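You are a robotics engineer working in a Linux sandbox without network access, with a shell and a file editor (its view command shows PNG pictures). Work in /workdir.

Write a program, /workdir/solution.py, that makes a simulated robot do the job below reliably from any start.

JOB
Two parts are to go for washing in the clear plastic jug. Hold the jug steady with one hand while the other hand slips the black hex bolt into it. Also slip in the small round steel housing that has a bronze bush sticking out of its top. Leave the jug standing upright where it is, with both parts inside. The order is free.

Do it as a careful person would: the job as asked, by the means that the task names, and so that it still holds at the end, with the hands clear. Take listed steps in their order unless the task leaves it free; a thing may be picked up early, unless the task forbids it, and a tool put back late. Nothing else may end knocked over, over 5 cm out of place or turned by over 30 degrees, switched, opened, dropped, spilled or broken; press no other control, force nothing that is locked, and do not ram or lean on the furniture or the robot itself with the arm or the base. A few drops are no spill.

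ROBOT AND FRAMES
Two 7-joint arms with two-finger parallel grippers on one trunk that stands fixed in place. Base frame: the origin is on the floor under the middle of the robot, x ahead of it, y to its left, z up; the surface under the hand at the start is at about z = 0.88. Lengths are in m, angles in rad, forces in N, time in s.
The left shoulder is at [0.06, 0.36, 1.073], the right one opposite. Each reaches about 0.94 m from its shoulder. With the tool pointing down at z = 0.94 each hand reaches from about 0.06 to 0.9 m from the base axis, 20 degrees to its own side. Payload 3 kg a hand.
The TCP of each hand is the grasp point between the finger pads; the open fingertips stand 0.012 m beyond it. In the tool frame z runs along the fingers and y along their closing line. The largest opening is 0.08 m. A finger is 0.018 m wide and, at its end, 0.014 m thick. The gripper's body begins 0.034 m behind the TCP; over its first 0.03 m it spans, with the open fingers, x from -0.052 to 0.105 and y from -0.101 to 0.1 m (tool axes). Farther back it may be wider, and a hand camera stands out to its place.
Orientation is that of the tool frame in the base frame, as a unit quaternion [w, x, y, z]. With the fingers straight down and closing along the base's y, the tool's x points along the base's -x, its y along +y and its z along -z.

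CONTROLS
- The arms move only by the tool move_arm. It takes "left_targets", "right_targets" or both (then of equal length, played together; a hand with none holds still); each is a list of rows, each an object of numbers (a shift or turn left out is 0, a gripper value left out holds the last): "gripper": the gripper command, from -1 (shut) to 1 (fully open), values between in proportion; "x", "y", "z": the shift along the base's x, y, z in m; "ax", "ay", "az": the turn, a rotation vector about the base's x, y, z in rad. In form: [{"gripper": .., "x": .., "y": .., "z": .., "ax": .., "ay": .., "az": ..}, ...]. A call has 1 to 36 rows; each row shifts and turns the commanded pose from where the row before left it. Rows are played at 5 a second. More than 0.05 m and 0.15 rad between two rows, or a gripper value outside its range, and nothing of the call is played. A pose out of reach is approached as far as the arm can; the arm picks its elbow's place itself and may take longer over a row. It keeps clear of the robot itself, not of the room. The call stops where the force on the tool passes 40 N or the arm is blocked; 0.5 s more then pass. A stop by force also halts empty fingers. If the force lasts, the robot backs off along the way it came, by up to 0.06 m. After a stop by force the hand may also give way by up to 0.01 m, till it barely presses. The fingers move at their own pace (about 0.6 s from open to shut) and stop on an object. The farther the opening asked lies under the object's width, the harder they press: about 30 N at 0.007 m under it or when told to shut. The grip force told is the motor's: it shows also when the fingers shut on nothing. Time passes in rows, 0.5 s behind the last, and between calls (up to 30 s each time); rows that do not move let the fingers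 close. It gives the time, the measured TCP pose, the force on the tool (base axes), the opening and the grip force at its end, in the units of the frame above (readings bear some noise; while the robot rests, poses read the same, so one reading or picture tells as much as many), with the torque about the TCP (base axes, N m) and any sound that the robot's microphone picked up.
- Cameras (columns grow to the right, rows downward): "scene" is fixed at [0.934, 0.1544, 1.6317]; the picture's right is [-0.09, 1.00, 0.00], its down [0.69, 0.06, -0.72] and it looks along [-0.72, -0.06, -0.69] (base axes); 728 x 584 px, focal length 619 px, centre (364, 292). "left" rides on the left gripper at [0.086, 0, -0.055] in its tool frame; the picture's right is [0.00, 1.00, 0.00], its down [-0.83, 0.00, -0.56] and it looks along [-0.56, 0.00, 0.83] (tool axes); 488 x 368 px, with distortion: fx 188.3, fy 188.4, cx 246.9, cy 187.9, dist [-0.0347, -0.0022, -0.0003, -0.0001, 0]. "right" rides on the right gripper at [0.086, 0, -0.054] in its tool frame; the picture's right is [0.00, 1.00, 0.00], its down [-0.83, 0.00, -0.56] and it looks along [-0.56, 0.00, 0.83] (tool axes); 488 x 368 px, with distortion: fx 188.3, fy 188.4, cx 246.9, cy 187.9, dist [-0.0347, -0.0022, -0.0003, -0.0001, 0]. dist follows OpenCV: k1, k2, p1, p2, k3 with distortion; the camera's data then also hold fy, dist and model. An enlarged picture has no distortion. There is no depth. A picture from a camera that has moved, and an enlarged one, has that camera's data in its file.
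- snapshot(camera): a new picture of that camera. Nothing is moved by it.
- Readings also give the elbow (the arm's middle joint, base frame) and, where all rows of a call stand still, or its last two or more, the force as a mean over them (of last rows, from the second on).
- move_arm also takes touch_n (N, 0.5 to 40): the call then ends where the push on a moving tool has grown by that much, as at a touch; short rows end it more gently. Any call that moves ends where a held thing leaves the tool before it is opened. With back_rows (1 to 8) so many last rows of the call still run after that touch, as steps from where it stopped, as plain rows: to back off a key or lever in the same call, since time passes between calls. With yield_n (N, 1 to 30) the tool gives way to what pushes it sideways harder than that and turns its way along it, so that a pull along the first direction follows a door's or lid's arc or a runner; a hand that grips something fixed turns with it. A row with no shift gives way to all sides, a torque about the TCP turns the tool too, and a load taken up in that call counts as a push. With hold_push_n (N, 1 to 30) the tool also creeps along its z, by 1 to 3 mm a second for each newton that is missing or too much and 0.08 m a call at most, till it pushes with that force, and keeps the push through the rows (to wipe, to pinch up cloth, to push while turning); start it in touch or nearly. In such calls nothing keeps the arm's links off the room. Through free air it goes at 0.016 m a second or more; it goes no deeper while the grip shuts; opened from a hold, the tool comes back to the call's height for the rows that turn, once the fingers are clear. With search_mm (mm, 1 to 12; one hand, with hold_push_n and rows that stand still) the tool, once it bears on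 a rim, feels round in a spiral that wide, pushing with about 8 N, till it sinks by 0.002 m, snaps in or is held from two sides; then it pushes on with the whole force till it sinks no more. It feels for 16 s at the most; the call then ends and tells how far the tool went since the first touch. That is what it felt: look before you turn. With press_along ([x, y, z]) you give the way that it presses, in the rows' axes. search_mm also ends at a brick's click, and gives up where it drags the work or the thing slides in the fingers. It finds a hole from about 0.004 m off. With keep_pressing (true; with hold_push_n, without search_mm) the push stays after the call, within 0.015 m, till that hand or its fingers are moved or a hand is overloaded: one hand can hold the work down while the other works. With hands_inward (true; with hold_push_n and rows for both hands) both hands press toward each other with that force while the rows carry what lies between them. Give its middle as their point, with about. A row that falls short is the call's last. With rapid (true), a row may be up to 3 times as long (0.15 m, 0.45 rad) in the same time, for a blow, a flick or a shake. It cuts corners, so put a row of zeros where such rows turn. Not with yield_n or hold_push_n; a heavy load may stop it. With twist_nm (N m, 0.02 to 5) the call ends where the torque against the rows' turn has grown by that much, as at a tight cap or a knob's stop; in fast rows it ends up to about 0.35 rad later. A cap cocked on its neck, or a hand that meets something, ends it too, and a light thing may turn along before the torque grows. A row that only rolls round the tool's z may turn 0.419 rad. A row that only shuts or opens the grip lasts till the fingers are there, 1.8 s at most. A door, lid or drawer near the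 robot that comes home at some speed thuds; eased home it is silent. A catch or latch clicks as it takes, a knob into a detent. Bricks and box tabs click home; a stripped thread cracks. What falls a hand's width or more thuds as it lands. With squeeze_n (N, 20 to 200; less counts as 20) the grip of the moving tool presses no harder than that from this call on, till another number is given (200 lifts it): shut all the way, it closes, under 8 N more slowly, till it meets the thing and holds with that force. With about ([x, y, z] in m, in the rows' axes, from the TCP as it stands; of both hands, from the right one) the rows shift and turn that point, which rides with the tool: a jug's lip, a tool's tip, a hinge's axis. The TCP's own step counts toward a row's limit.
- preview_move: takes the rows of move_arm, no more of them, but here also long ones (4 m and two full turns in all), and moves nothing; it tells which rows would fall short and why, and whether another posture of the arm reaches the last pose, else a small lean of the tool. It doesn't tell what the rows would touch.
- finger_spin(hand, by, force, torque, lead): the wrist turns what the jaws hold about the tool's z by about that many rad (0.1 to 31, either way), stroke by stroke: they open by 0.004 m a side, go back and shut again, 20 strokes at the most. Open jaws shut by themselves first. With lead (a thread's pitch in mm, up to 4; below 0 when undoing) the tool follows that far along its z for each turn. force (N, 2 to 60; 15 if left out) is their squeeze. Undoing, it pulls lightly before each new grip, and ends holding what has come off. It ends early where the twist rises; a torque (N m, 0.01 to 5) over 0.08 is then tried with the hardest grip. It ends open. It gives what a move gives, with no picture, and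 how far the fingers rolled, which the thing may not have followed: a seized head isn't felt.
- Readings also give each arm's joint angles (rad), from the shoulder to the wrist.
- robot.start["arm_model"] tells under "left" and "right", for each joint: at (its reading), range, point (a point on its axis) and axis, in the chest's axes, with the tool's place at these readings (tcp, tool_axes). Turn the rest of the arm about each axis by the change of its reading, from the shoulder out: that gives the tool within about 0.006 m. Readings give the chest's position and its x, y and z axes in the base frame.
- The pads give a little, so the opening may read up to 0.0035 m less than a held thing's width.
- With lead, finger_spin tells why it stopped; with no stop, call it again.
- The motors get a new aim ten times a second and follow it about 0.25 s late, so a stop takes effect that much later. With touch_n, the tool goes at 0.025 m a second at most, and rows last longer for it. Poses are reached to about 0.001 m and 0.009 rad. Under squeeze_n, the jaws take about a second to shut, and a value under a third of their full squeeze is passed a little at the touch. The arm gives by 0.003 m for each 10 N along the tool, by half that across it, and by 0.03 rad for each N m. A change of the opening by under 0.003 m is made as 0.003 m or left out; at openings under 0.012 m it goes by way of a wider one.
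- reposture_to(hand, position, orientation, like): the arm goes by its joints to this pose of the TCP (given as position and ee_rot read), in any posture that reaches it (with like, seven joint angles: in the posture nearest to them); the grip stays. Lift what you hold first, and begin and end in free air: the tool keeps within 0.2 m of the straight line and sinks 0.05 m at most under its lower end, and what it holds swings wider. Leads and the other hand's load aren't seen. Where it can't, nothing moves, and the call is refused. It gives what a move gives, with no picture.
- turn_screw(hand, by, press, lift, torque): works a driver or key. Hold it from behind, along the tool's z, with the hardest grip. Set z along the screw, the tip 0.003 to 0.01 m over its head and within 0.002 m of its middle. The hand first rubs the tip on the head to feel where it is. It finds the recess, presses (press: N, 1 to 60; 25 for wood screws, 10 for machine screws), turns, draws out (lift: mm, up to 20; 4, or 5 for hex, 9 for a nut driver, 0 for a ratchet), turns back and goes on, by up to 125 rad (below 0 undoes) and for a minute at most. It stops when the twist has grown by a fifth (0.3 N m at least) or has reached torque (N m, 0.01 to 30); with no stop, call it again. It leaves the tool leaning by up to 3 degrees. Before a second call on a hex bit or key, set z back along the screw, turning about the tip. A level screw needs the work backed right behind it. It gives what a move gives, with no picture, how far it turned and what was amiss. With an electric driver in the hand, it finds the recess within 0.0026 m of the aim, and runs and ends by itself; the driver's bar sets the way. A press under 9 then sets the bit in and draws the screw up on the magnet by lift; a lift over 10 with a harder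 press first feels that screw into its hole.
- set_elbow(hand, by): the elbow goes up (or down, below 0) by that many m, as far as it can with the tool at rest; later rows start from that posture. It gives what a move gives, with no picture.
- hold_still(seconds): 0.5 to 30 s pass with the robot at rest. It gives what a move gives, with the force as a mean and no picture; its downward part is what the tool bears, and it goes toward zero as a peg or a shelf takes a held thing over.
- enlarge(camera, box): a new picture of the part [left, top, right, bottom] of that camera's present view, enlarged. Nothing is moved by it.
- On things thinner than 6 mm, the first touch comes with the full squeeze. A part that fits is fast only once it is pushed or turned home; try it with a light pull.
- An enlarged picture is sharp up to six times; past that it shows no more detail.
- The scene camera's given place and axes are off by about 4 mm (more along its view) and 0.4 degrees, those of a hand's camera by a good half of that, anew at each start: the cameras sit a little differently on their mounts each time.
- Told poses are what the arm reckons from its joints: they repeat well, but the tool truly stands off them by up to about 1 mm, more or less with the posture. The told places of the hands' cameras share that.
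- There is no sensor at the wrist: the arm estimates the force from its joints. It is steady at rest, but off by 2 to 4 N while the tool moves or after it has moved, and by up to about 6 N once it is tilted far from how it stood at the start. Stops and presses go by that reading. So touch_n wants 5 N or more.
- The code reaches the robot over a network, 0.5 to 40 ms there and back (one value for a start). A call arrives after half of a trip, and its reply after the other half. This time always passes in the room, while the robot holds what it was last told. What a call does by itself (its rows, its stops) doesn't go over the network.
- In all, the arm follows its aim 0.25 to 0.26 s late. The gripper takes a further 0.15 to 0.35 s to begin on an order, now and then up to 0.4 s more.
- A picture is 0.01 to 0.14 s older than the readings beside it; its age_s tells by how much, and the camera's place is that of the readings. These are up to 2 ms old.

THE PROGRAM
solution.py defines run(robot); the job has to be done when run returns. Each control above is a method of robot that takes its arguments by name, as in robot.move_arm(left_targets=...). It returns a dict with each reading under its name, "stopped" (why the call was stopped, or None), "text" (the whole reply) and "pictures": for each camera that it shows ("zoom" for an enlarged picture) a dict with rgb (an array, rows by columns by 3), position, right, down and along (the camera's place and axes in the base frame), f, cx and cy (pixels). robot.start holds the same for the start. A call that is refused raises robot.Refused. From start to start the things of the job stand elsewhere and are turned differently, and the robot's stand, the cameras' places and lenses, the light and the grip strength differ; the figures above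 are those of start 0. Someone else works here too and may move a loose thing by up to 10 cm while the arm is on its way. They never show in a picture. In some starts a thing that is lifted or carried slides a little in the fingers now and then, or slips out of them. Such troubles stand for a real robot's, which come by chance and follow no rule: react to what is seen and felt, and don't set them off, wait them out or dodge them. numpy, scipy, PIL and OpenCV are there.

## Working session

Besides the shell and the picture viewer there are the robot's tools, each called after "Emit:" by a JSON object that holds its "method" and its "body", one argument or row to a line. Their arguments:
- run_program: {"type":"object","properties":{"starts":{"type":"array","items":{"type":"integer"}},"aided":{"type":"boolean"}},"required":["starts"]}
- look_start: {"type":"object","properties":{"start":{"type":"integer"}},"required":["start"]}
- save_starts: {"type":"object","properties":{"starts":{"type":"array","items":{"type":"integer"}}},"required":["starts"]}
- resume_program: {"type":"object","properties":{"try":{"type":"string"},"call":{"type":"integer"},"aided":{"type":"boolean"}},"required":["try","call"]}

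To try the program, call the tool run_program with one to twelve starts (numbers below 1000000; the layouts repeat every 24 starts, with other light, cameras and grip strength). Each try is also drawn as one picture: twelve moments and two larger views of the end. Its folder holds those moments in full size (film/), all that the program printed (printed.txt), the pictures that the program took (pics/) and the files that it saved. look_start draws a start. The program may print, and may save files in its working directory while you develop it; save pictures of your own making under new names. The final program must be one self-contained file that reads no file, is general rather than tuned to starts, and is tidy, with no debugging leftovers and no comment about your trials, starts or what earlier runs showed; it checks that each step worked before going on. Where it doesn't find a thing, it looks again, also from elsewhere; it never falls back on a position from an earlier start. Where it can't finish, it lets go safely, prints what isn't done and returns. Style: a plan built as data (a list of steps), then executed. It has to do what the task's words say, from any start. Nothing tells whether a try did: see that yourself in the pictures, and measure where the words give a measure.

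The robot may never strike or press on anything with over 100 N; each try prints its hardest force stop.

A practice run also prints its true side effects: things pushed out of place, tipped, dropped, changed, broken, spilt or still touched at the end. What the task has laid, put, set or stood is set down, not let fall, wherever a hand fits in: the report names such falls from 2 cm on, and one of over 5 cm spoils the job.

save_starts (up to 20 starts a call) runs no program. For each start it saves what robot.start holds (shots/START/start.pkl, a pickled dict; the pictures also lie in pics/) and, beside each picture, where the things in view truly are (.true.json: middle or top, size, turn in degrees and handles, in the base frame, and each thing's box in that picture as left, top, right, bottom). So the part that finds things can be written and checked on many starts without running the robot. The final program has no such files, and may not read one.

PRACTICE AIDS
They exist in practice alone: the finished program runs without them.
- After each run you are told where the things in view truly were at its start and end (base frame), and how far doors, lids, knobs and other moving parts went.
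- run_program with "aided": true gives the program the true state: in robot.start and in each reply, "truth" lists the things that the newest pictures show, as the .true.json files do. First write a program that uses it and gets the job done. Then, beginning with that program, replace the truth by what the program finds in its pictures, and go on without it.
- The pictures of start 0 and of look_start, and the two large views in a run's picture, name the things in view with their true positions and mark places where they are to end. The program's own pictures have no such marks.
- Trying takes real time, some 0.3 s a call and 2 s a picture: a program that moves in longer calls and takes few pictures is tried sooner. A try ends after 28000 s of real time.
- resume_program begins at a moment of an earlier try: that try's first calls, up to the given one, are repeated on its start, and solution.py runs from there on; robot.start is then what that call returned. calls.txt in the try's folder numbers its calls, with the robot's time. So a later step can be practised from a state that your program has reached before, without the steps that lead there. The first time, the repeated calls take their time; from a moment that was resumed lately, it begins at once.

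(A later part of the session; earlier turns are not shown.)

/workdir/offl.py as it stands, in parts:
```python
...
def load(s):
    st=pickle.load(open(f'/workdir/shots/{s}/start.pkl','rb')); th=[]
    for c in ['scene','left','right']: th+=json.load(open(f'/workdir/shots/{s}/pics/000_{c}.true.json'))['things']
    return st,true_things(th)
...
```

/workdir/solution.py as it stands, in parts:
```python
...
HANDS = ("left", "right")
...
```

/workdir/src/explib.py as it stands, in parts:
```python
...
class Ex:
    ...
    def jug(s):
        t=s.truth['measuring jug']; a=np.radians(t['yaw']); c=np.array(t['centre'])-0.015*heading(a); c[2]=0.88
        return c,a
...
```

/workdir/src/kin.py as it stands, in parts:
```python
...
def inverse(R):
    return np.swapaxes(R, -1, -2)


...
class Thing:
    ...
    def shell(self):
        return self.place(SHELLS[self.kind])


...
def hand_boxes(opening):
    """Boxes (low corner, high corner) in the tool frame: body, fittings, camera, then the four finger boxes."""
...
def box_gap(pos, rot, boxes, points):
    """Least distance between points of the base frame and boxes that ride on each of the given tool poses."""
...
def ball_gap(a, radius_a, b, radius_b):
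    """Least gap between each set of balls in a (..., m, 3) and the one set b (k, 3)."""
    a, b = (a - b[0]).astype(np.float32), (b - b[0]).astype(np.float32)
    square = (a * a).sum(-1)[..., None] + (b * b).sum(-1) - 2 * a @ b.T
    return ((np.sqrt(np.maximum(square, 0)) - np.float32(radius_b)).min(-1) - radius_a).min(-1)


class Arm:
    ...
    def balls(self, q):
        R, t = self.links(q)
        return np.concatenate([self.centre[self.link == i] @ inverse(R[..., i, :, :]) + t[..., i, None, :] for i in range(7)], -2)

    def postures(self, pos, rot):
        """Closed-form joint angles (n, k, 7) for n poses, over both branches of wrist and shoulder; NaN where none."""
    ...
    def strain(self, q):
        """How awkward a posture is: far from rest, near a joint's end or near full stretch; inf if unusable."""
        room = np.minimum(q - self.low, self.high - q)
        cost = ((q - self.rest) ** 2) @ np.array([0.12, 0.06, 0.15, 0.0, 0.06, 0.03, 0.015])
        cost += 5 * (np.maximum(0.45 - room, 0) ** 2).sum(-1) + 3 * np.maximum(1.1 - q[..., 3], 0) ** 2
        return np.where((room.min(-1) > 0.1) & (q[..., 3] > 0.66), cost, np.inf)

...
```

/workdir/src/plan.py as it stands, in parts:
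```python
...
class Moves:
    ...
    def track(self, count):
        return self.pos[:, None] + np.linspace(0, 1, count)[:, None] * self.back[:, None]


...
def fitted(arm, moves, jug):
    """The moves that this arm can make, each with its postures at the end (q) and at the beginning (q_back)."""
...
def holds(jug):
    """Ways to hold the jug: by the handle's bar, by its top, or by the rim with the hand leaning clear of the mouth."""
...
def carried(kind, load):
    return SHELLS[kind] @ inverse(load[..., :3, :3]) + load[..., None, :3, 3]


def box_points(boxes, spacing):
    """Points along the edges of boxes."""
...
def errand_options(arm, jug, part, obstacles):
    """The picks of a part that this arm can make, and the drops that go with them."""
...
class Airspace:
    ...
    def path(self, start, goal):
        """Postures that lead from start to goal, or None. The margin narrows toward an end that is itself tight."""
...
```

```bash
cd /workdir; cat mont.py geo.py; cat /tmp/t1.py; cat src/explib.py; cat e3.py; ls shots/23/pics; cat shots/23/pics/000_scene.true.json | head -c 3500
```

```text
import sys,glob
from PIL import Image
def mont(fs,cols,w,out='/tmp/z.png'):
    ims=[Image.open(f).convert('RGB') for f in fs]; h=int(w*0.8)
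    M=Image.new('RGB',(w*cols,h*((len(ims)+cols-1)//cols)))
    for i,im in enumerate(ims):
        im.thumbnail((w,h)) if im.width>=w else None
        if im.width<w and im.height<h:
            k=min(w/im.width,h/im.height); im=im.resize((int(im.width*k),int(im.height*k)),Image.BICUBIC)
        M.paste(im,((i%cols)*w,(i//cols)*h))
    M.save(out)
if __name__=='__main__': mont(sys.argv[3:],int(sys.argv[1]),int(sys.argv[2]))
import numpy as np, pickle
def ray(p,u,v):
    d=p['along']+p['right']*(u-p['cx'])/p['f']+p['down']*(v-p['cy'])/p['f']
    return d/np.linalg.norm(d)
def onz(p,u,v,z):
    d=ray(p,u,v); return p['position']+d*(z-p['position'][2])/d[2]
def circ(P):
    P=np.array(P)[:,:2]; A=np.c_[2*P,np.ones(len(P))]; s=np.linalg.lstsq(A,(P**2).sum(1),rcond=None)[0]
    return s[:2],np.sqrt(s[2]+s[:2]@s[:2])
if __name__=='__main__':
    o,th=pickle.load(open('runs/003_start16/zooms.pkl','rb'))
    p=o['measuring jug']
    rim=[onz(p,u,v,1.025) for u,v in [(247,197),(280,118),(340,84),(400,73),(460,84),(270,250),(330,282),(400,292),(470,274),(510,247)]]
    c,r=circ(rim); print(c,r, 'spout',onz(p,570,155,1.025),np.linalg.norm(onz(p,570,155,1.025)[:2]-c))
    for z in (0.88,0.883,0.886): print(z,circ([onz(p,u,v,z) for u,v in [(314,400),(340,338),(425,303),(500,325),(526,380),(420,478),(350,458)]]))
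    print('outer',circ([onz(p,u,v,0.882) for u,v in [(312,420),(350,467),(420,485),(490,460),(533,400)]]))
    yaw=np.radians(-7); e=np.array([np.cos(yaw),np.sin(yaw),0]); n=np.array([-e[1],e[0],0]); C=np.r_[c,0]
    for u,v in [(250,220),(210,225),(180,235),(166,262),(185,330),(202,390)]:
        d=ray(p,u,v); X=p['position']+d*((C-p['position'])@n)/(d@n); print((u,v),(X-C)@e,X[2])
    p=o['bush housing']; ox=1456
    for nm,z,pts in [('bushtop',0.926,[(1787,215),(1853,162),(1920,215),(1853,268)]),('boss',0.91,[(1718,262),(1850,374),(1978,262),(1770,182),(1930,182),(1770,352)]),('flange',0.888,[(1659,340),(2020,345),(1850,488),(1720,452),(1960,455)]),('fl0',0.88,[(1850,511),(1730,480),(1960,478),(1680,420)])]:
        for dz in (-0.004,0,0.004): print(nm,z+dz,circ([onz(p,u-ox,v,z+dz) for u,v in pts]))
    p=o['hex bolt']; ox=728
    for u,v in [(965,340),(1015,335),(1245,270),(1000,281),(1010,392),(1130,265),(1145,335)]: print(onz(p,u-ox,v,0.888))
import sys,pickle,json,cv2,numpy as np,time
sys.path.insert(0,'/workdir/src')
from kin import *
def project(p,X):
    d=X-p['position']; z=d@p['along']; z=np.where(z>0.02,z,np.nan); x=d@p['right']/z; y=d@p['down']/z
    if 'dist' in p:
        r2=np.minimum(x*x+y*y,4); k=1+p['dist'][0]*r2+p['dist'][1]*r2*r2; x=x*k;y=y*k
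    return p['cx']+p['f']*x, p['cy']+p.get('fy',p['f'])*y
def field(g,s1=0.7,s2=1.0,k=2):
    g=cv2.GaussianBlur(g,(0,0),s1); gx=cv2.Scharr(g,-1,1,0);gy=cv2.Scharr(g,-1,0,1)
    a,b,c=[cv2.GaussianBlur(v,(0,0),s2) for v in (gx*gx,gy*gy,gx*gy)]
    tr=a+b; e=k*np.median(tr[tr>1e-8])
    return (a-b)/(tr+e),2*c/(tr+e)
S=0.002
xs=np.arange(0.15,1.1,S); ys=np.arange(-0.55,0.6,S)
def ring(p,z,R):
    X=np.stack(list(np.meshgrid(xs,ys))+[np.full((len(ys),len(xs)),z)],-1)
    u,v=project(p,X); u=np.nan_to_num(u,nan=-9).astype('f');v=np.nan_to_num(v,nan=-9).astype('f')
    g=np.log(cv2.cvtColor(p['rgb'],cv2.COLOR_RGB2GRAY).astype('f')+12)
    c,s=field(g)
    c=cv2.remap(c,u,v,cv2.INTER_LINEAR); s=cv2.remap(s,u,v,cv2.INTER_LINEAR)
    ang=0.5*np.arctan2(s,c); m=np.hypot(c,s); nx,ny=np.cos(ang),np.sin(ang)
    uy,ux=np.gradient(u); vy,vx=np.gradient(v)
    a2=2*np.arctan2(nx*uy+ny*vy,nx*ux+ny*vx)
    n=int(R/S)+3; gx,gy=np.meshgrid(np.arange(-n,n+1),np.arange(-n,n+1)); w=np.maximum(0,1-np.abs(np.hypot(gx,gy)-R/S)); w/=w.sum(); t=2*np.arctan2(gy,gx)
    return cv2.filter2D(m*np.cos(a2),-1,(w*np.cos(t)).astype('f'))+cv2.filter2D(m*np.sin(a2),-1,(w*np.sin(t)).astype('f'))
for s in range(40):
    st=pickle.load(open(f'/workdir/shots/{s}/start.pkl','rb'))
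    t=[t for t in json.load(open(f'/workdir/shots/{s}/pics/000_scene.true.json'))['things'] if t['name']=='measuring jug'][0]
    c=np.array(t['centre'])-0.015*heading(np.radians(t['yaw']))
    near=np.hypot(*(np.array(np.meshgrid(xs-c[0],ys-c[1]))))
    tot=0;o=[];t0=time.time()
    for cam,p in st['pictures'].items():
        m=ring(p,1.025,0.0594)+0.5*cv2.dilate(ring(p,0.884,0.049),np.ones((3,3)))
        o.append(f"{cam} {m[near<0.015].max():.2f}/{m[near>0.03].max():.2f}")
        tot=tot+cv2.dilate(m,np.ones((7,7) if cam=='scene' else (3,3)))
    print(s,*o,f"| {tot[near<0.015].max():.2f}/{tot[near>0.03].max():.2f}",'BAD' if tot[near<0.015].max()<tot[near>0.03].max() else '',round(time.time()-t0,1))
import time, pickle
class Ex:
    def __init__(s, robot):
        s.r=robot; s.st=dict(robot.start); s.m={h:ArmModel(robot.start,h) for h in HANDS}
        s.truth={}; s.upd(robot.start)
    def upd(s,r):
        for k,v in r.items(): s.st[k]=v
        for t in r.get('truth',[]) or []: s.truth[t['name']]=t
        return r
    def pose(s,h): return np.array(s.st[h+'_position']), from_quat(s.st[h+'_ee_rot'])
    def q(s,h): return np.array(s.st[h+'_joint angles'])
    def jug(s):
        t=s.truth['measuring jug']; a=np.radians(t['yaw']); c=np.array(t['centre'])-0.015*heading(a); c[2]=0.88
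        return c,a
    def line(s,h,p,R=None,step=0.04,grip=None,tag='',**kw):
        p0,R0=s.pose(h); R=R0 if R is None else R
        d=np.array(p)-p0; w=Rotation.from_matrix(R@R0.T).as_rotvec()
        n=int(max(1,np.ceil(np.linalg.norm(d)/step),np.ceil(np.linalg.norm(w)/0.13)))
        row=dict(zip(('x','y','z','ax','ay','az'),map(float,np.r_[d,w]/n)))
        if grip is not None: row['gripper']=grip
        for k in range(0,n,36):
            r=s.upd(s.r.move_arm(**{h+'_targets':[dict(row) for _ in range(min(36,n-k))]},**kw))
            if r['stopped']: break
        s.rep(h,tag,p,R,r); return r
    def rep(s,h,tag,p,R,r):
        p1,R1=s.pose(h)
        print(tag,h,'t',s.st['t'],'err',np.round(1000*(p1-p),1),round(np.degrees(np.linalg.norm(Rotation.from_matrix(R@R1.T).as_rotvec())),1),'F',s.st[h+'_force'],'w',s.st[h+'_gripper_width'],s.st[h+'_grip_force'],'q',s.q(h),'stop',r['stopped'],r.get('sound',''))
    def grip(s,h,w,tag='',**kw):
        r=s.upd(s.r.move_arm(**{h+'_targets':[{'gripper':float(np.clip(w/0.04-1,-1,1))},{},{}]},**kw))
        print(tag,'grip',h,'t',s.st['t'],'w',s.st[h+'_gripper_width'],s.st[h+'_grip_force'],'F',s.st[h+'_force'],r['stopped'],r.get('sound','')); return r
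    def ik(s,h,p,R):
        m=s.m[h]; rng=np.random.default_rng(0); q0=s.q(h)
        seeds=np.clip(q0+rng.normal(size=(60,7))*0.8,m.low+0.1,m.high-0.1); seeds[0]=q0
        q,ok=m.solve(np.tile(p,(60,1)),np.tile(R,(60,1,1)),seeds,60,2.0)
        cost=np.linalg.norm(q-q0,axis=1)+100*~ok+100*((m.spheres(q)[:,6:,2]-m.radius[6:]).min(1)<0.89)
        return q[cost.argmin()],cost.min()
    def go(s,h,p,R,tag='',like=None):
        q,c=s.ik(h,p,R) if like is None else (like,0)
        print('  plan q',np.round(q,2),round(c,2))
        r=s.upd(s.r.reposture_to(hand=h,position=[float(v) for v in p],orientation=to_quat(R),like=[float(v) for v in q]))
        s.rep(h,tag,p,R,r); return r
    def see(s,cam='scene'):
        r=s.upd(s.r.snapshot(camera=cam)); j=s.truth['measuring jug']; print('   jug',j['centre'],j['yaw'],j['tilt']); return r
    def zoom(s,X,half,cam='scene'):
        p=s.r.start['pictures']['scene']; d=np.array(X)-p['position']; z=d@p['along']
        u,v,k=p['cx']+p['f']*(d@p['right'])/z, p['cy']+p['f']*(d@p['down'])/z, p['f']/z*half
        r=s.upd(s.r.enlarge(camera=cam,box=[int(max(0,u-k)),int(max(0,v-k)),int(min(727,u+k)),int(min(583,v+k))]))
        j=s.truth['measuring jug']; print('   jug',j['centre'],j['yaw'],j['tilt']); return r
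def run(robot):
    x=Ex(robot); h='right'; g='left'
    def clear():
        a=x.m[h].spheres(x.q(h))[0]; b=x.m[g].spheres(x.q(g))[0]
        d=np.linalg.norm(a[:,None]-b[None],axis=2)-x.m[h].radius[:,None]-x.m[g].radius[None]
        i,j=np.unravel_index(d.argmin(),d.shape); return round(d.min(),4),i,j
    for k,(th,sh,sg) in enumerate([(0,1,1),(40,1,1),(40,1,-1)]):
        t=np.radians(th)
        Rr=tool_frame(np.array([0,np.sin(t),-np.cos(t)]),np.array([-sh,0,0.]))
        Rl=tool_frame(np.array([0,-np.sin(t),-np.cos(t)]),np.array([sg,0,0.]))
        print('x axes',Rr[:,0].round(2),Rl[:,0].round(2))
        x.line(h,[0.55,-0.25,1.2],Rr); x.line(g,[0.55,0.25,1.2],Rl); x.line(h,[0.55,-0.05,1.15],Rr); x.line(g,[0.55+0.06*(k>0),0.25,1.15],Rl)
        r=robot.preview_move(left_targets=[{'y':-0.01}]*30); print({a:b for a,b in r.items() if a!='truth'})
        r=x.line(g,[0.55+0.06*(k>0),-0.05,1.15],Rl,step=0.01,tag='close'); print(clear(), x.pose(g)[0], r['text'][:200])
        x.zoom([0.55,0,1.2],0.16)
        x.line(g,[0.55,0.25,1.2],Rl)
    x.line(g,[0.5,0.35,1.25],tool_frame(-UP,heading(np.pi/2)))
    c,a=x.jug()
    for k,(az,psi,ov) in enumerate([(-50,55,0.011),(-50,62,0.008)]):
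        e=heading(np.radians(az)); lean=heading(np.radians(az-90)); psi=np.radians(psi)
        n=unit(e-0.06*UP); u=np.cross(n,lean); u*=np.sign(u[2])
        R=tool_frame(-(lean*np.sin(psi)+u*np.cos(psi)),n)
        if R[2,0]>0: R=R@np.diag([-1,-1,1])
        p=c+e*0.0585+UP*(0.145+0.012*np.cos(psi)+0.009*np.sin(psi)-ov)
        x.line(h,p+UP*0.1,R,tag='pre'); x.grip(h,0.025); x.line(h,p+UP*0.02,R); x.line(h,p,R,touch_n=6,tag='in'); x.zoom(p,0.12)
        x.grip(h,0,squeeze_n=20); x.zoom(p,0.12)
        x.line(h,p+np.array([0.01,0.01,0]),R,step=0.005); x.see(); x.line(h,p,R,step=0.005); x.see()
        x.grip(h,0.025); x.line(h,p+UP*0.1,R); x.see()
000_left.json
000_left.png
000_left.true.json
000_right.json
000_right.png
000_right.true.json
000_scene.json
000_scene.png
000_scene.true.json
{"time_s": 0.0, "things": [{"name": "measuring jug", "centre": [0.79, -0.221, 0.952], "size": [0.173, 0.12, 0.145], "yaw": -5.0, "tilt": 0, "foot_top_z": [0.88, 1.025], "handles": [[0.87, -0.227, 0.96]], "box": [226, 386, 327, 552]}, {"name": "hex bolt", "centre": [0.612, 0.002, 0.888], "size": [0.022, 0.019, 0.052], "yaw": 89.0, "tilt": 86, "foot_top_z": [0.877, 0.9], "box": [429, 362, 444, 395]}, {"name": "bush housing", "centre": [0.402, 0.096, 0.895], "size": [0.068, 0.068, 0.03], "yaw": -37.0, "tilt": 0, "foot_top_z": [0.88, 0.91], "box": [453, 257, 493, 292]}, {"name": "lock washer", "centre": [0.567, 0.133, 0.883], "size": [0.022, 0.022, 0.006], "yaw": 178.0, "tilt": 0, "foot_top_z": [0.88, 0.886], "box": [506, 346, 520, 358]}, {"name": "lock washer", "centre": [0.565, 0.103, 0.883], "size": [0.022, 0.021, 0.006], "yaw": -142.0, "tilt": 0, "foot_top_z": [0.88, 0.886], "box": [486, 345, 500, 358]}, {"name": "lock washer", "centre": [0.567, 0.161, 0.883], "size": [0.022, 0.022,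 0.006], "yaw": 147.0, "tilt": 0, "foot_top_z": [0.88, 0.886], "box": [523, 346, 537, 358]}, {"name": "lock washer", "centre": [0.564, 0.069, 0.883], "size": [0.022, 0.021, 0.006], "yaw": 75.0, "tilt": 0, "foot_top_z": [0.88, 0.886], "box": [465, 347, 480, 358]}, {"name": "left bronze bush", "centre": [0.402, 0.096, 0.913], "moves": "slides", "axis": [0.0, 0.0, -1.0], "now": 0.0, "shut_open": [0.0, 0.016], "box": [468, 255, 483, 271]}, {"name": "lock washer", "centre": [0.564, 0.037, 0.883], "size": [0.022, 0.021, 0.006], "yaw": 22.0, "tilt": 0, "foot_top_z": [0.88, 0.886], "box": [445, 347, 459, 359]}, {"name": "lock washer", "centre": [0.562, 0.007, 0.883], "size": [0.022, 0.021, 0.006], "yaw": -35.0, "tilt": 0, "foot_top_z": [0.88, 0.886], "box": [427, 347, 441, 359]}, {"name": "scouring sponge", "centre": [0.6, -0.325, 0.896], "corners": [[0.552, -0.35, 0.883], [0.641, -0.359, 0.883], [0.648, -0.3, 0.883], [0.559, -0.291, 0.909]], "top_z": 0.912, "box": [192, 346, 247, 410]}, {"name": "back-up plate", "centre": [0.722, 0.239, 0.887], "size": [0.194, 0.194, 0.015], "yaw": 90.0, "tilt": 0, "foot_top_z": [0.88, 0.895], "box": [538, 376, 680, 502]}, {"name": "retaining ring", "centre": [0.746, 0.046, 0.881], "size": [0.143, 0.143, 0.003], "yaw": 90.0, "tilt": 0, "foot_top_z": [0.88, 0.883], "box": [426, 414, 528, 508]}, {"name": "long shaft key", "centre": [0.574, 0.348, 0.893], "size": [0.296, 0.025, 0.025], "yaw": 89.0, "tilt": 0, "foot_top_z": [0.88, 0.905], "box": [552, 333, 728, 360]}, {"name": "oil brush", "centre": [0.47, -0.412, 0.884], "size": [0.175, 0.025, 0.009], "yaw": -98.0, "tilt": 0, "foot_top_z": [0.88, 0.889], "box": [123, 307, 229, 326]}]}
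```

View /workdir/shots/23/pics/000_scene.png

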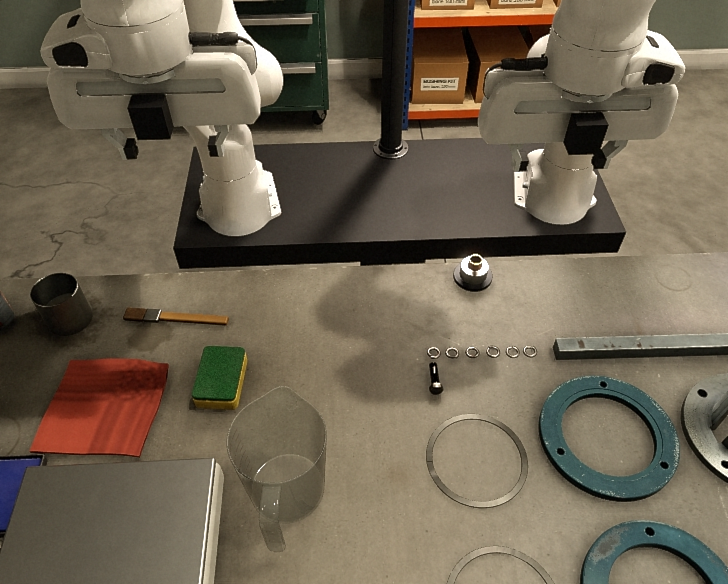

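```bash
cd /workdir; export OMP_NUM_THREADS=1 OPENBLAS_NUM_THREADS=1; cat > /tmp/d23.py <<'E'
import sys; sys.path.insert(0,'/workdir')
from offl import *
st,T=load(23); arms={h:Arm(st,h) for h in HANDS}; jug=T['jug']
H=holds(jug); print(len(H), np.unique(H.width,return_counts=True))
for h in HANDS:
    q=arms[h].postures(H.pos,H.rot); print(h,'any ik',np.isfinite(q).all(-1).any(1).sum(),'strain ok',np.isfinite(arms[h].strain(q)).any(1).sum())
    t=fitted(arms[h],H,jug); print(h,len(t))
    for i in range(min(len(t),12)):
        m=t[i]; print('  ',m.width,np.round((m.pos-jug.pos)@jug.rot,3),np.round(m.rot[:,2],2),round(m.rot[2,0],1),round(m.cost,2),np.round(m.q,2))
    for part in (T['housing'],T['bolt']):
        p,d=errand_options(arms[h],jug,part,jug.shell()); print('   errands',part.kind,len(p),len(d))
print(arms['left'].low,arms['left'].high)
E
python3 /tmp/d23.py
```

```text
190 (array([0.003, 0.022]), array([140,  50]))
left any ik 32 strain ok 30
left 30
   0.003 [-0.051 -0.029  0.148] [ 0.35 -0.66 -0.67] -0.7 1.71 [ 0.52  0.97  0.35  1.04  0.16  0.39 -0.68]
   0.003 [0.    0.058 0.148] [ 0.74 -0.1  -0.67] -0.7 1.77 [ 0.73  0.94 -0.13  1.02 -0.61  0.53  1.06]
   0.003 [0.012 0.057 0.148] [ 0.7  -0.26 -0.67] -0.7 1.77 [ 0.71  0.96 -0.15  1.02 -0.33  0.38  0.66]
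   0.003 [-0.043 -0.039  0.148] [ 0.48 -0.57 -0.67] -0.7 1.78 [ 0.64  1.    0.18  0.97  0.    0.34 -0.28]
   0.003 [-0.012  0.057  0.148] [ 0.74  0.05 -0.67] -0.7 1.82 [ 0.77  0.95 -0.12  0.95 -0.72  0.74  1.3 ]
   0.003 [0.    0.058 0.148] [ 0.74 -0.1  -0.67] 0.7 1.83 [ 0.73  0.94 -0.13  1.02 -0.61  0.53 -2.08]
   0.003 [0.024 0.053 0.148] [ 0.63 -0.4  -0.67] -0.7 1.84 [ 0.6   1.02  0.03  0.93 -0.16  0.35  0.25]
   0.003 [-0.012  0.057  0.148] [ 0.74  0.05 -0.67] 0.7 1.85 [ 0.77  0.95 -0.12  0.95 -0.72  0.74 -1.84]
   0.003 [-0.051 -0.029  0.15 ] [ 0.39 -0.76 -0.53] -0.8 1.86 [ 0.42  1.    0.54  1.14  0.27  0.17 -0.9 ]
   0.003 [0.012 0.057 0.148] [ 0.7  -0.26 -0.67] 0.7 1.86 [ 0.6   0.96  0.04  1.   -0.57  0.42 -2.37]
   0.003 [-0.043 -0.039  0.15 ] [ 0.54 -0.66 -0.53] -0.8 1.87 [ 0.58  1.01  0.29  1.08  0.    0.08 -0.36]
   0.003 [0.024 0.053 0.15 ] [ 0.73 -0.44 -0.53] -0.8 1.92 [ 0.64  1.01 -0.06  1.03 -0.24  0.09  0.39]
   errands housing 130 0
   errands bolt 108 40
right any ik 84 strain ok 84
right 78
   0.003 [-0.024  0.053  0.148] [ 0.72  0.2  -0.67] -0.7 1.61 [ 0.26  0.38  0.01  2.04  0.   -0.12 -0.09]
   0.003 [ 0.012 -0.057  0.148] [ 0.73  0.13 -0.67] -0.7 1.62 [-0.05  0.4   0.19  2.02  0.09 -0.11 -0.1 ]
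   0.003 [-0.051 -0.029  0.148] [ 0.35 -0.66 -0.67] 0.7 1.66 [ 0.02  0.42  0.39  1.75 -1.11  1.2  -1.06]
   0.003 [0.043 0.039 0.148] [ 0.42 -0.62 -0.67] 0.7 1.67 [ 0.27  0.74  0.17  1.23 -1.03  1.21 -1.44]
   0.003 [0.024 0.053 0.148] [ 0.63 -0.4  -0.67] -0.7 1.69 [ 0.23  0.54  0.14  1.58 -1.14  0.77  1.57]
   0.003 [0.024 0.053 0.148] [ 0.63 -0.4  -0.67] 0.7 1.69 [ 0.23  0.54  0.14  1.58 -1.14  0.77 -1.57]
   0.003 [-0.051 -0.029  0.148] [-0.28  0.69 -0.67] 0.7 1.69 [ 0.08  0.64 -0.17  1.33  0.83  1.63  0.88]
   0.003 [0.034 0.047 0.148] [ 0.53 -0.52 -0.67] -0.7 1.69 [ 0.56  0.63 -0.26  1.45 -0.83  0.86  1.56]
   0.003 [ 0.043 -0.039  0.148] [ 0.52  0.54 -0.67] -0.7 1.7 [-0.11  0.5   0.23  1.68  0.99  0.51 -1.44]
   0.003 [0.034 0.047 0.148] [ 0.53 -0.52 -0.67] 0.7 1.7 [ 0.56  0.63 -0.26  1.45 -0.83  0.86 -1.59]
   0.003 [ 0.051 -0.029  0.148] [ 0.39  0.63 -0.67] -0.7 1.71 [-0.32  0.6   0.47  1.58  0.74  0.65 -1.45]
   0.003 [-0.012  0.057  0.148] [ 0.74  0.05 -0.67] -0.7 1.72 [ 0.32  0.42 -0.15  1.87 -1.05  0.05  1.09]
   errands housing 135 1141
   errands bolt 108 968
[-2.86234 -1.72788 -2.86234  0.10472 -2.86234 -0.57596 -3.64774] [2.86234 1.72788 2.86234 3.03687 2.86234 3.12414 2.07694]
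```

```bash
cd /workdir; export OMP_NUM_THREADS=1 OPENBLAS_NUM_THREADS=1; cat > /tmp/d23.py <<'E'
import sys; sys.path.insert(0,'/workdir')
from offl import *
st,T=load(23); arms={h:Arm(st,h) for h in HANDS}; jug=T['jug']
holder,arm=arms['left'],arms['right']
t=fitted(holder,holds(jug),jug)
for part in (T['housing'],T['bolt']):
  p,moves=errand_options(arm,jug,part,jug.shell())
  for i in range(len(t)):
    hold=t[i]
    theirs, n = holder.balls(hold.q), arm.arm_balls
    mine = arm.balls(np.stack([moves.q, (moves.q + moves.q_back) / 2, moves.q_back], 1))
    links = np.minimum(ball_gap(mine[:, :, :n], arm.radius[:n], theirs, holder.radius), ball_gap(mine[:, :, n:], arm.radius[n:], theirs[:n], holder.radius[:n])).min(1)
    hands = ball_gap(mine[:, :, n:-2], arm.radius[n:-2], theirs[n:-2], holder.radius[n:-2]).min(1)
    own = box_points(hand_boxes(moves.opening[0]), 0.02)
    points = np.concatenate([np.broadcast_to(own, (len(moves), *own.shape)), carried(part.kind, moves.load)], 1) @ inverse(moves.rot)
    swept = (points[:, None] + moves.track(7)[:, :, None]).reshape(len(moves), -1, 3)
    b=box_gap(hold.pos, hold.rot, hand_boxes(hold.width), swept)
    k=np.minimum(links,np.minimum(b,hands+0.004)).argmax()
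    print(part.kind,np.round((hold.pos-jug.pos)@jug.rot,3),np.round(hold.rot[:,2],2),round(hold.rot[2,0],1),'|',np.round([links[k],hands[k],b[k]],3),'bmax',b.max().round(3),np.round(moves.rot[k][:,2],2),np.round(moves.pos[k]-jug.pos,3),round(moves.cost[k],1))
E
python3 /tmp/d23.py
```

```text
housing [-0.051 -0.029  0.148] [ 0.35 -0.66 -0.67] -0.7 | [ 0.027 -0.004  0.   ] bmax 0.0 [-0.13  0.48 -0.87] [ 0.002 -0.007  0.147] 1.1
housing [0.    0.058 0.148] [ 0.74 -0.1  -0.67] -0.7 | [ 0.019 -0.003  0.   ] bmax 0.0 [-0.17  0.65 -0.74] [ 0.003 -0.011  0.167] 1.6
housing [0.012 0.057 0.148] [ 0.7  -0.26 -0.67] -0.7 | [ 0.021 -0.003  0.   ] bmax 0.0 [-0.13  0.48 -0.87] [ 0.002 -0.008  0.167] 1.4
housing [-0.043 -0.039  0.148] [ 0.48 -0.57 -0.67] -0.7 | [ 0.027 -0.004  0.   ] bmax 0.0 [-0.17  0.65 -0.74] [ 0.003 -0.011  0.147] 2.0
housing [-0.012  0.057  0.148] [ 0.74  0.05 -0.67] -0.7 | [ 0.016 -0.011  0.   ] bmax 0.0 [ 0.  0. -1.] [ 0.011 -0.006  0.167] 1.8
housing [0.    0.058 0.148] [ 0.74 -0.1  -0.67] 0.7 | [ 0.021 -0.003  0.   ] bmax 0.0 [-0.17  0.65 -0.74] [ 0.003 -0.011  0.167] 1.6
housing [0.024 0.053 0.148] [ 0.63 -0.4  -0.67] -0.7 | [ 0.012 -0.     0.   ] bmax 0.0 [-0.13  0.48 -0.87] [ 0.002 -0.008  0.147] 1.1
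housing [-0.012  0.057  0.148] [ 0.74  0.05 -0.67] 0.7 | [-0.004 -0.011  0.   ] bmax 0.0 [ 0.  0. -1.] [ 0.011 -0.006  0.167] 1.8
housing [-0.051 -0.029  0.15 ] [ 0.39 -0.76 -0.53] -0.8 | [0.045 0.006 0.001] bmax 0.001 [-0.17  0.65 -0.74] [ 0.    -0.002  0.167] 1.8
housing [0.012 0.057 0.148] [ 0.7  -0.26 -0.67] 0.7 | [ 0.021 -0.003  0.   ] bmax 0.0 [-0.13  0.48 -0.87] [ 0.002 -0.008  0.167] 1.4
housing [-0.043 -0.039  0.15 ] [ 0.54 -0.66 -0.53] -0.8 | [0.045 0.002 0.   ] bmax 0.0 [-0.17  0.65 -0.74] [ 0.003 -0.011  0.157] 1.5
housing [0.024 0.053 0.15 ] [ 0.73 -0.44 -0.53] -0.8 | [0.027 0.002 0.   ] bmax 0.0 [-0.13  0.48 -0.87] [ 0.002 -0.008  0.147] 1.1
housing [-0.012  0.057  0.15 ] [ 0.85  0.07 -0.53] -0.8 | [ 0.025 -0.002  0.   ] bmax 0.0 [ 0.  0. -1.] [ 0.012 -0.003  0.167] 1.8
housing [0.012 0.057 0.15 ] [ 0.8  -0.28 -0.53] -0.8 | [ 0.03  -0.003  0.   ] bmax 0.0 [-0.13  0.48 -0.87] [ 0.002 -0.008  0.157] 1.2
housing [0.    0.058 0.15 ] [ 0.84 -0.11 -0.53] -0.8 | [ 0.022 -0.002  0.   ] bmax 0.0 [-0.13  0.22 -0.97] [ 0.004 -0.007  0.167] 1.6
housing [0.024 0.053 0.148] [ 0.63 -0.4  -0.67] 0.7 | [ 0.012 -0.001  0.   ] bmax 0.0 [-0.13  0.48 -0.87] [ 0.002 -0.008  0.147] 1.1
housing [-0.034 -0.047  0.15 ] [ 0.66 -0.53 -0.53] -0.8 | [ 0.021 -0.003  0.   ] bmax 0.0 [ 0.  0. -1.] [ 0.011 -0.006  0.167] 1.8
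housing [-0.012  0.057  0.15 ] [ 0.85  0.07 -0.53] 0.8 | [ 0.009 -0.     0.   ] bmax 0.0 [ 0.  0. -1.] [ 0.011 -0.006  0.167] 1.8
housing [0.034 0.047 0.15 ] [ 0.62 -0.58 -0.53] -0.8 | [0.014 0.001 0.   ] bmax 0.0 [-0.13  0.48 -0.87] [-0.001  0.004  0.147] 0.8
housing [-0.034 -0.047  0.148] [ 0.59 -0.46 -0.67] -0.7 | [ 0.014 -0.011  0.   ] bmax 0.0 [ 0.  0. -1.] [0.012 0.    0.167] 1.8
housing [0.    0.058 0.15 ] [ 0.84 -0.11 -0.53] 0.8 | [ 0.026 -0.002  0.   ] bmax 0.0 [-0.13  0.22 -0.97] [ 0.004 -0.007  0.167] 1.6
housing [0.012 0.057 0.15 ] [ 0.8  -0.28 -0.53] 0.8 | [ 0.035 -0.003  0.   ] bmax 0.0 [-0.13  0.48 -0.87] [ 0.002 -0.007  0.157] 1.3
housing [-0.024  0.053  0.15 ] [ 0.81  0.25 -0.53] -0.8 | [ 0.028 -0.003  0.   ] bmax 0.0 [ 0.  0. -1.] [ 0.012 -0.003  0.167] 1.8
housing [-0.024  0.053  0.148] [ 0.72  0.2  -0.67] -0.7 | [ 0.015 -0.012  0.   ] bmax 0.0 [ 0.  0. -1.] [ 0.012 -0.003  0.167] 1.8
housing [0.024 0.053 0.15 ] [ 0.73 -0.44 -0.53] 0.8 | [0.027 0.    0.   ] bmax 0.0 [-0.13  0.48 -0.87] [ 0.002 -0.008  0.147] 1.1
housing [0.034 0.047 0.148] [ 0.53 -0.52 -0.67] -0.7 | [ 0.012 -0.003  0.   ] bmax 0.0 [-0.    0.5  -0.87] [-0.    -0.008  0.147] 1.0
housing [-0.051 -0.029  0.148] [ 0.35 -0.66 -0.67] 0.7 | [ 0.002 -0.011  0.   ] bmax 0.0 [-0.17  0.65 -0.74] [-0.001  0.002  0.157] 1.9
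housing [0.034 0.047 0.15 ] [ 0.62 -0.58 -0.53] 0.8 | [ 0.014 -0.002  0.   ] bmax 0.0 [-0.13  0.48 -0.87] [-0.001  0.004  0.147] 0.8
housing [0.034 0.047 0.148] [ 0.53 -0.52 -0.67] 0.7 | [ 0.012 -0.003  0.   ] bmax 0.0 [-0.    0.5  -0.87] [-0.    -0.008  0.147] 1.0
housing [-0.024 -0.053  0.15 ] [ 0.76 -0.38 -0.53] -0.8 | [ 0.021 -0.003  0.   ] bmax 0.0 [ 0.  0. -1.] [ 0.012 -0.003  0.167] 1.8
bolt [-0.051 -0.029  0.148] [ 0.35 -0.66 -0.67] -0.7 | [0.057 0.014 0.005] bmax 0.005 [-0.21  0.78 -0.59] [ 0.002 -0.009  0.157] 1.4
bolt [0.    0.058 0.148] [ 0.74 -0.1  -0.67] -0.7 | [ 0.02  -0.002  0.   ] bmax 0.0 [-0.17  0.65 -0.74] [ 0.004 -0.015  0.157] 1.2
bolt [0.012 0.057 0.148] [ 0.7  -0.26 -0.67] -0.7 | [ 0.021 -0.003  0.   ] bmax 0.0 [-0.13  0.48 -0.87] [ 0.004 -0.014  0.147] 0.9
bolt [-0.043 -0.039  0.148] [ 0.48 -0.57 -0.67] -0.7 | [0.042 0.003 0.001] bmax 0.001 [-0.21  0.78 -0.59] [ 0.004 -0.015  0.157] 1.2
bolt [-0.012  0.057  0.148] [ 0.74  0.05 -0.67] -0.7 | [ 0.014 -0.003  0.   ] bmax 0.0 [-0.21  0.78 -0.59] [ 0.004 -0.015  0.157] 1.2
bolt [0.    0.058 0.148] [ 0.74 -0.1  -0.67] 0.7 | [ 0.022 -0.002  0.   ] bmax 0.0 [-0.17  0.65 -0.74] [ 0.004 -0.015  0.157] 1.2
bolt [0.024 0.053 0.148] [ 0.63 -0.4  -0.67] -0.7 | [0.039 0.011 0.001] bmax 0.001 [-0.17  0.65 -0.74] [ 0.003 -0.01   0.157] 1.3
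bolt [-0.012  0.057  0.148] [ 0.74  0.05 -0.67] 0.7 | [ 0.016 -0.003  0.   ] bmax 0.0 [-0.21  0.78 -0.59] [ 0.004 -0.015  0.157] 1.2
bolt [-0.051 -0.029  0.15 ] [ 0.39 -0.76 -0.53] -0.8 | [0.064 0.028 0.006] bmax 0.006 [-0.21  0.78 -0.59] [ 0.004 -0.015  0.157] 1.2
bolt [0.012 0.057 0.148] [ 0.7  -0.26 -0.67] 0.7 | [ 0.021 -0.003  0.   ] bmax 0.0 [-0.13  0.48 -0.87] [ 0.004 -0.014  0.147] 0.9
bolt [-0.043 -0.039  0.15 ] [ 0.54 -0.66 -0.53] -0.8 | [0.049 0.006 0.004] bmax 0.004 [-0.17  0.65 -0.74] [ 0.004 -0.015  0.157] 1.2
bolt [0.024 0.053 0.15 ] [ 0.73 -0.44 -0.53] -0.8 | [0.054 0.019 0.005] bmax 0.005 [-0.21  0.78 -0.59] [ 0.002 -0.009  0.157] 1.4
bolt [-0.012  0.057  0.15 ] [ 0.85  0.07 -0.53] -0.8 | [ 0.018 -0.003  0.   ] bmax 0.0 [-0.21  0.78 -0.59] [ 0.004 -0.015  0.157] 1.2
bolt [0.012 0.057 0.15 ] [ 0.8  -0.28 -0.53] -0.8 | [ 0.037 -0.     0.   ] bmax 0.0 [-0.13  0.48 -0.87] [ 0.004 -0.014  0.147] 0.9
bolt [0.    0.058 0.15 ] [ 0.84 -0.11 -0.53] -0.8 | [0.03 0.   0.  ] bmax 0.0 [-0.17  0.65 -0.74] [ 0.004 -0.015  0.157] 1.2
bolt [0.024 0.053 0.148] [ 0.63 -0.4  -0.67] 0.7 | [0.033 0.011 0.001] bmax 0.001 [-0.17  0.65 -0.74] [ 0.003 -0.01   0.157] 1.3
bolt [-0.034 -0.047  0.15 ] [ 0.66 -0.53 -0.53] -0.8 | [ 0.047 -0.     0.   ] bmax 0.0 [-0.21  0.78 -0.59] [ 0.004 -0.015  0.157] 1.2
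bolt [-0.012  0.057  0.15 ] [ 0.85  0.07 -0.53] 0.8 | [ 0.021 -0.004  0.   ] bmax 0.0 [-0.21  0.78 -0.59] [ 0.004 -0.015  0.157] 1.2
bolt [0.034 0.047 0.15 ] [ 0.62 -0.58 -0.53] -0.8 | [0.054 0.024 0.009] bmax 0.009 [-0.17  0.65 -0.74] [ 0.003 -0.01   0.157] 1.3
bolt [-0.034 -0.047  0.148] [ 0.59 -0.46 -0.67] -0.7 | [ 0.034 -0.01   0.   ] bmax 0.0 [-0.21  0.78 -0.59] [ 0.004 -0.015  0.157] 1.2
bolt [0.    0.058 0.15 ] [ 0.84 -0.11 -0.53] 0.8 | [0.033 0.    0.   ] bmax 0.0 [-0.17  0.65 -0.74] [ 0.004 -0.015  0.157] 1.2
bolt [0.012 0.057 0.15 ] [ 0.8  -0.28 -0.53] 0.8 | [ 0.037 -0.002  0.   ] bmax 0.0 [-0.13  0.48 -0.87] [ 0.004 -0.014  0.147] 0.9
bolt [-0.024  0.053  0.15 ] [ 0.81  0.25 -0.53] -0.8 | [-0.002 -0.013  0.   ] bmax 0.0 [-0.21  0.78 -0.59] [ 0.004 -0.014  0.147] 1.6
bolt [-0.024  0.053  0.148] [ 0.72  0.2  -0.67] -0.7 | [-0.002 -0.014  0.   ] bmax 0.0 [-0.21  0.78 -0.59] [ 0.004 -0.015  0.157] 1.2
bolt [0.024 0.053 0.15 ] [ 0.73 -0.44 -0.53] 0.8 | [0.058 0.019 0.005] bmax 0.005 [-0.21  0.78 -0.59] [ 0.002 -0.009  0.157] 1.4
bolt [0.034 0.047 0.148] [ 0.53 -0.52 -0.67] -0.7 | [0.055 0.023 0.004] bmax 0.004 [-0.21  0.78 -0.59] [ 0.002 -0.009  0.157] 1.4
bolt [-0.051 -0.029  0.148] [ 0.35 -0.66 -0.67] 0.7 | [0.038 0.01  0.003] bmax 0.003 [-0.21  0.78 -0.59] [ 0.002 -0.009  0.157] 1.4
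bolt [0.034 0.047 0.15 ] [ 0.62 -0.58 -0.53] 0.8 | [0.049 0.014 0.009] bmax 0.009 [-0.17  0.65 -0.74] [ 0.003 -0.01   0.157] 1.3
bolt [0.034 0.047 0.148] [ 0.53 -0.52 -0.67] 0.7 | [0.059 0.023 0.004] bmax 0.004 [-0.21  0.78 -0.59] [ 0.002 -0.009  0.157] 1.4
bolt [-0.024 -0.053  0.15 ] [ 0.76 -0.38 -0.53] -0.8 | [ 0.023 -0.014  0.   ] bmax 0.0 [ 0.  0. -1.] [0.011 0.003 0.147] 1.1
```

```bash
cd /workdir; ls runs/*/pics | head -120; cat runs/007_start22/printed.txt | tail -30
```

```text
runs/003_start12/pics:
000_left.json
000_left.png
000_right.json
000_right.png
000_scene.json
000_scene.png
001_zoom.json
001_zoom.png
002_zoom.json
002_zoom.png
003_zoom.json
003_zoom.png

runs/003_start16/pics:
000_left.json
000_left.png
000_right.json
000_right.png
000_scene.json
000_scene.png
001_zoom.json
001_zoom.png
002_zoom.json
002_zoom.png
003_zoom.json
003_zoom.png

runs/004_start7/pics:
000_left.json
000_left.png
000_right.json
000_right.png
000_scene.json
000_scene.png
007_zoom.json
007_zoom.png
010_scene.json
010_scene.png
016_zoom.json
016_zoom.png
019_scene.json
019_scene.png
025_zoom.json
025_zoom.png
029_scene.json
029_scene.png
035_zoom.json
035_zoom.png
039_scene.json
039_scene.png

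runs/005_start7/pics:
000_left.json
000_left.png
000_right.json
000_right.png
000_scene.json
000_scene.png
009_left.json
009_left.png
013_zoom.json
013_zoom.png
015_left.json
015_left.png
017_left.json
017_left.png
020_zoom.json
020_zoom.png
023_left.json
023_left.png
024_zoom.json
024_zoom.png
028_left.json
028_left.png
031_zoom.json
031_zoom.png
033_left.json
033_left.png
036_left.json
036_left.png
038_zoom.json
038_zoom.png
041_left.json
041_left.png
042_zoom.json
042_zoom.png
047_zoom.json
047_zoom.png

runs/006_start4/pics:
000_left.json
000_left.png
000_right.json
000_right.png
000_scene.json
000_scene.png
005_right.json
005_right.png
012_left.json
012_left.png
016_left.json
016_left.png
018_left.json
018_left.png
022_left.json
022_left.png
026_zoom.json
026_zoom.png
027_left.json
027_left.png
030_left.json
030_left.png
033_zoom.json
033_zoom.png
038_left.json
038_left.png
041_left.json
041_left.png
044_left.json
 left t 55.0 err [  3.1 -19.8  -2.6] 0.6 F [0.0, -0.1, 0.5] w 0.0799 0.1 q [ 2.028 -1.723 -0.951  2.04  -1.021  1.595 -3.644] stop None 
 left t 55.7 err [  53.3 -119.9  -52.7] 97.3 F [-0.1, 0.2, 0.4] w 0.0799 0.0 q [ 2.028 -1.721 -0.951  2.039 -1.021  1.595 -3.644] stop None 
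pre right t 58.6 err [-0.6  0.7  0.3] 0.3 F [0.3, 1.6, -0.9] w 0.0799 0.1 q [ 0.328 -0.34   0.112  2.506  1.475  0.278 -1.546] stop None 
 grip right t 60.5 w 0.0252 0.1 F [0.2, 1.6, -0.9] None 
 right t 61.6 err [0.3 0.2 0.3] 0.4 F [-0.8, 0.3, 0.3] w 0.0252 0.1 q [ 0.328 -0.187  0.106  2.487  1.951  0.279 -2.053] stop None 
in right t 62.9 err [-0.3 -0.1 -0.6] 0.3 F [-0.7, 0.9, -0.4] w 0.0252 0.0 q [ 0.314 -0.148  0.108  2.487  2.032  0.307 -2.155] stop None 
   jug [0.523, -0.118, 0.952] 6.0 0
 grip right t 64.6 w 0.0033 23.0 F [-0.3, 0.9, -1.6] None 
   jug [0.523, -0.119, 0.953] 5.0 0
 right t 65.8 err [-0.3  0.3 -0.4] 0.2 F [-1.8, -1.1, -1.0] w 0.0033 22.7 q [ 0.318 -0.108  0.122  2.44   2.059  0.284 -2.168] stop None 
   jug [0.534, -0.108, 0.953] 5.0 0
 right t 66.9 err [ 0.7 -0.1 -0.3] 0.4 F [-0.5, 0.1, -0.6] w 0.0033 22.4 q [ 0.312 -0.145  0.112  2.482  2.026  0.297 -2.14 ] stop None 
   jug [0.525, -0.119, 0.953] 5.0 0
 grip right t 68.4 w 0.0252 0.0 F [-0.7, 0.0, -0.6] None 
 right t 69.7 err [-0.8  0.2  0.4] 0.4 F [-0.4, -0.3, -1.6] w 0.0252 0.1 q [ 0.33  -0.342  0.108  2.508  1.473  0.279 -1.548] stop None 
   jug [0.525, -0.119, 0.952] 5.0 0
pre right t 70.4 err [ 0.4 -0.5 -0.1] 0.2 F [-1.3, 1.2, 0.0] w 0.0252 0.0 q [ 0.354 -0.339  0.077  2.487  1.841  0.286 -1.906] stop None 
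 grip right t 71.5 w 0.0252 0.0 F [-1.3, 1.2, 0.2] None 
 right t 72.4 err [0.3 0.6 0.1] 0.4 F [-1.0, 1.1, -0.3] w 0.0252 0.0 q [ 0.288 -0.199  0.106  2.503  2.197  0.384 -2.306] stop None 
in right t 73.7 err [-0.1  0.2  0.1] 0.3 F [0.2, 1.3, -0.3] w 0.0252 0.0 q [ 0.274 -0.162  0.11   2.51   2.257  0.412 -2.381] stop None 
   jug [0.525, -0.119, 0.952] 5.0 0
 grip right t 75.8 w 0.003 22.7 F [-0.9, 0.5, 0.2] None 
   jug [0.524, -0.119, 0.953] 6.0 0
 right t 76.9 err [ 0.3 -0.  -0.3] 0.5 F [-2.2, -1.1, -1.1] w 0.003 22.9 q [ 0.278 -0.122  0.117  2.466  2.248  0.403 -2.372] stop None 
   jug [0.533, -0.109, 0.953] 7.0 0
 right t 78.1 err [0.3 0.3 0. ] 0.4 F [1.0, 1.5, -1.1] w 0.003 22.7 q [ 0.269 -0.161  0.112  2.51   2.265  0.414 -2.391] stop None 
   jug [0.524, -0.118, 0.953] 6.0 0
 grip right t 79.6 w 0.0248 0.2 F [0.8, 0.9, -1.6] None 
 right t 80.7 err [-0.8 -0.  -0.1] 0.4 F [0.0, -0.1, -2.1] w 0.0248 0.0 q [ 0.335 -0.344  0.094  2.492  1.822  0.3   -1.89 ] stop None 
   jug [0.525, -0.118, 0.952] 6.0 0
```

```bash
cd /workdir; python3 mont.py 2 728 runs/003_start16/pics/001_zoom.png runs/003_start12/pics/001_zoom.png runs/006_start4/pics/026_zoom.png runs/005_start7/pics/013_zoom.png; cat src/kin_old.py | head -60
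```

```text
import numpy as np
from scipy.spatial.transform import Rotation

HANDS = ("left", "right")
UP = np.array([0.0, 0.0, 1.0])


def unit(v):
    v = np.asarray(v, float)
    return v / np.linalg.norm(v, axis=-1, keepdims=True)


def heading(angle):
    return np.array([np.cos(angle), np.sin(angle), 0.0])


def turn(axis, angle):
    return Rotation.from_rotvec(unit(axis) * angle).as_matrix()


def from_quat(q):
    return Rotation.from_quat([q[1], q[2], q[3], q[0]]).as_matrix()


def to_quat(R):
    x, y, z, w = Rotation.from_matrix(R).as_quat()
    return [float(w), float(x), float(y), float(z)]


def tool_frame(fingers, closing):
    z = unit(fingers)
    y = unit(closing - (closing @ z) * z)
    return np.column_stack([np.cross(y, z), y, z])


def hand_spheres():
    """Gripper body, camera and bracket as rows (x, y, z, radius) in the tool frame."""
    rows = []
    for y in np.linspace(-0.084, 0.084, 8):
        rows += [(0, y, -0.053, 0.021), (0, y, -0.08, 0.024)]
    for y in (-0.078, -0.04, 0.04, 0.078):
        rows.append((0, y, -0.103, 0.026))
    rows += [(-0.034, 0, -0.056, 0.026), (0.088, 0, -0.058, 0.024), (0.06, 0, -0.09, 0.02)]
    return np.array(rows, float)


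class ArmModel:
    """Kinematics and a cover of spheres for one arm."""

    def __init__(self, start, hand):
        m = start["arm_model"][hand]
        chest = np.array(start["chest position"], float)
        self.at = np.array(m["at"], float)
        self.low, self.high = np.array(m["range"], float).T
        self.point = np.array(m["point"], float) + chest
        self.axis = unit(m["axis"])
        self.tcp = np.array(m["tcp"], float) + chest
        self.rot = Rotation.from_matrix(np.array(m["tool_axes"], float).T).as_matrix()
        self.cross = np.array([np.cross(np.eye(3), a) for a in self.axis])
        self._cover(hand)
```

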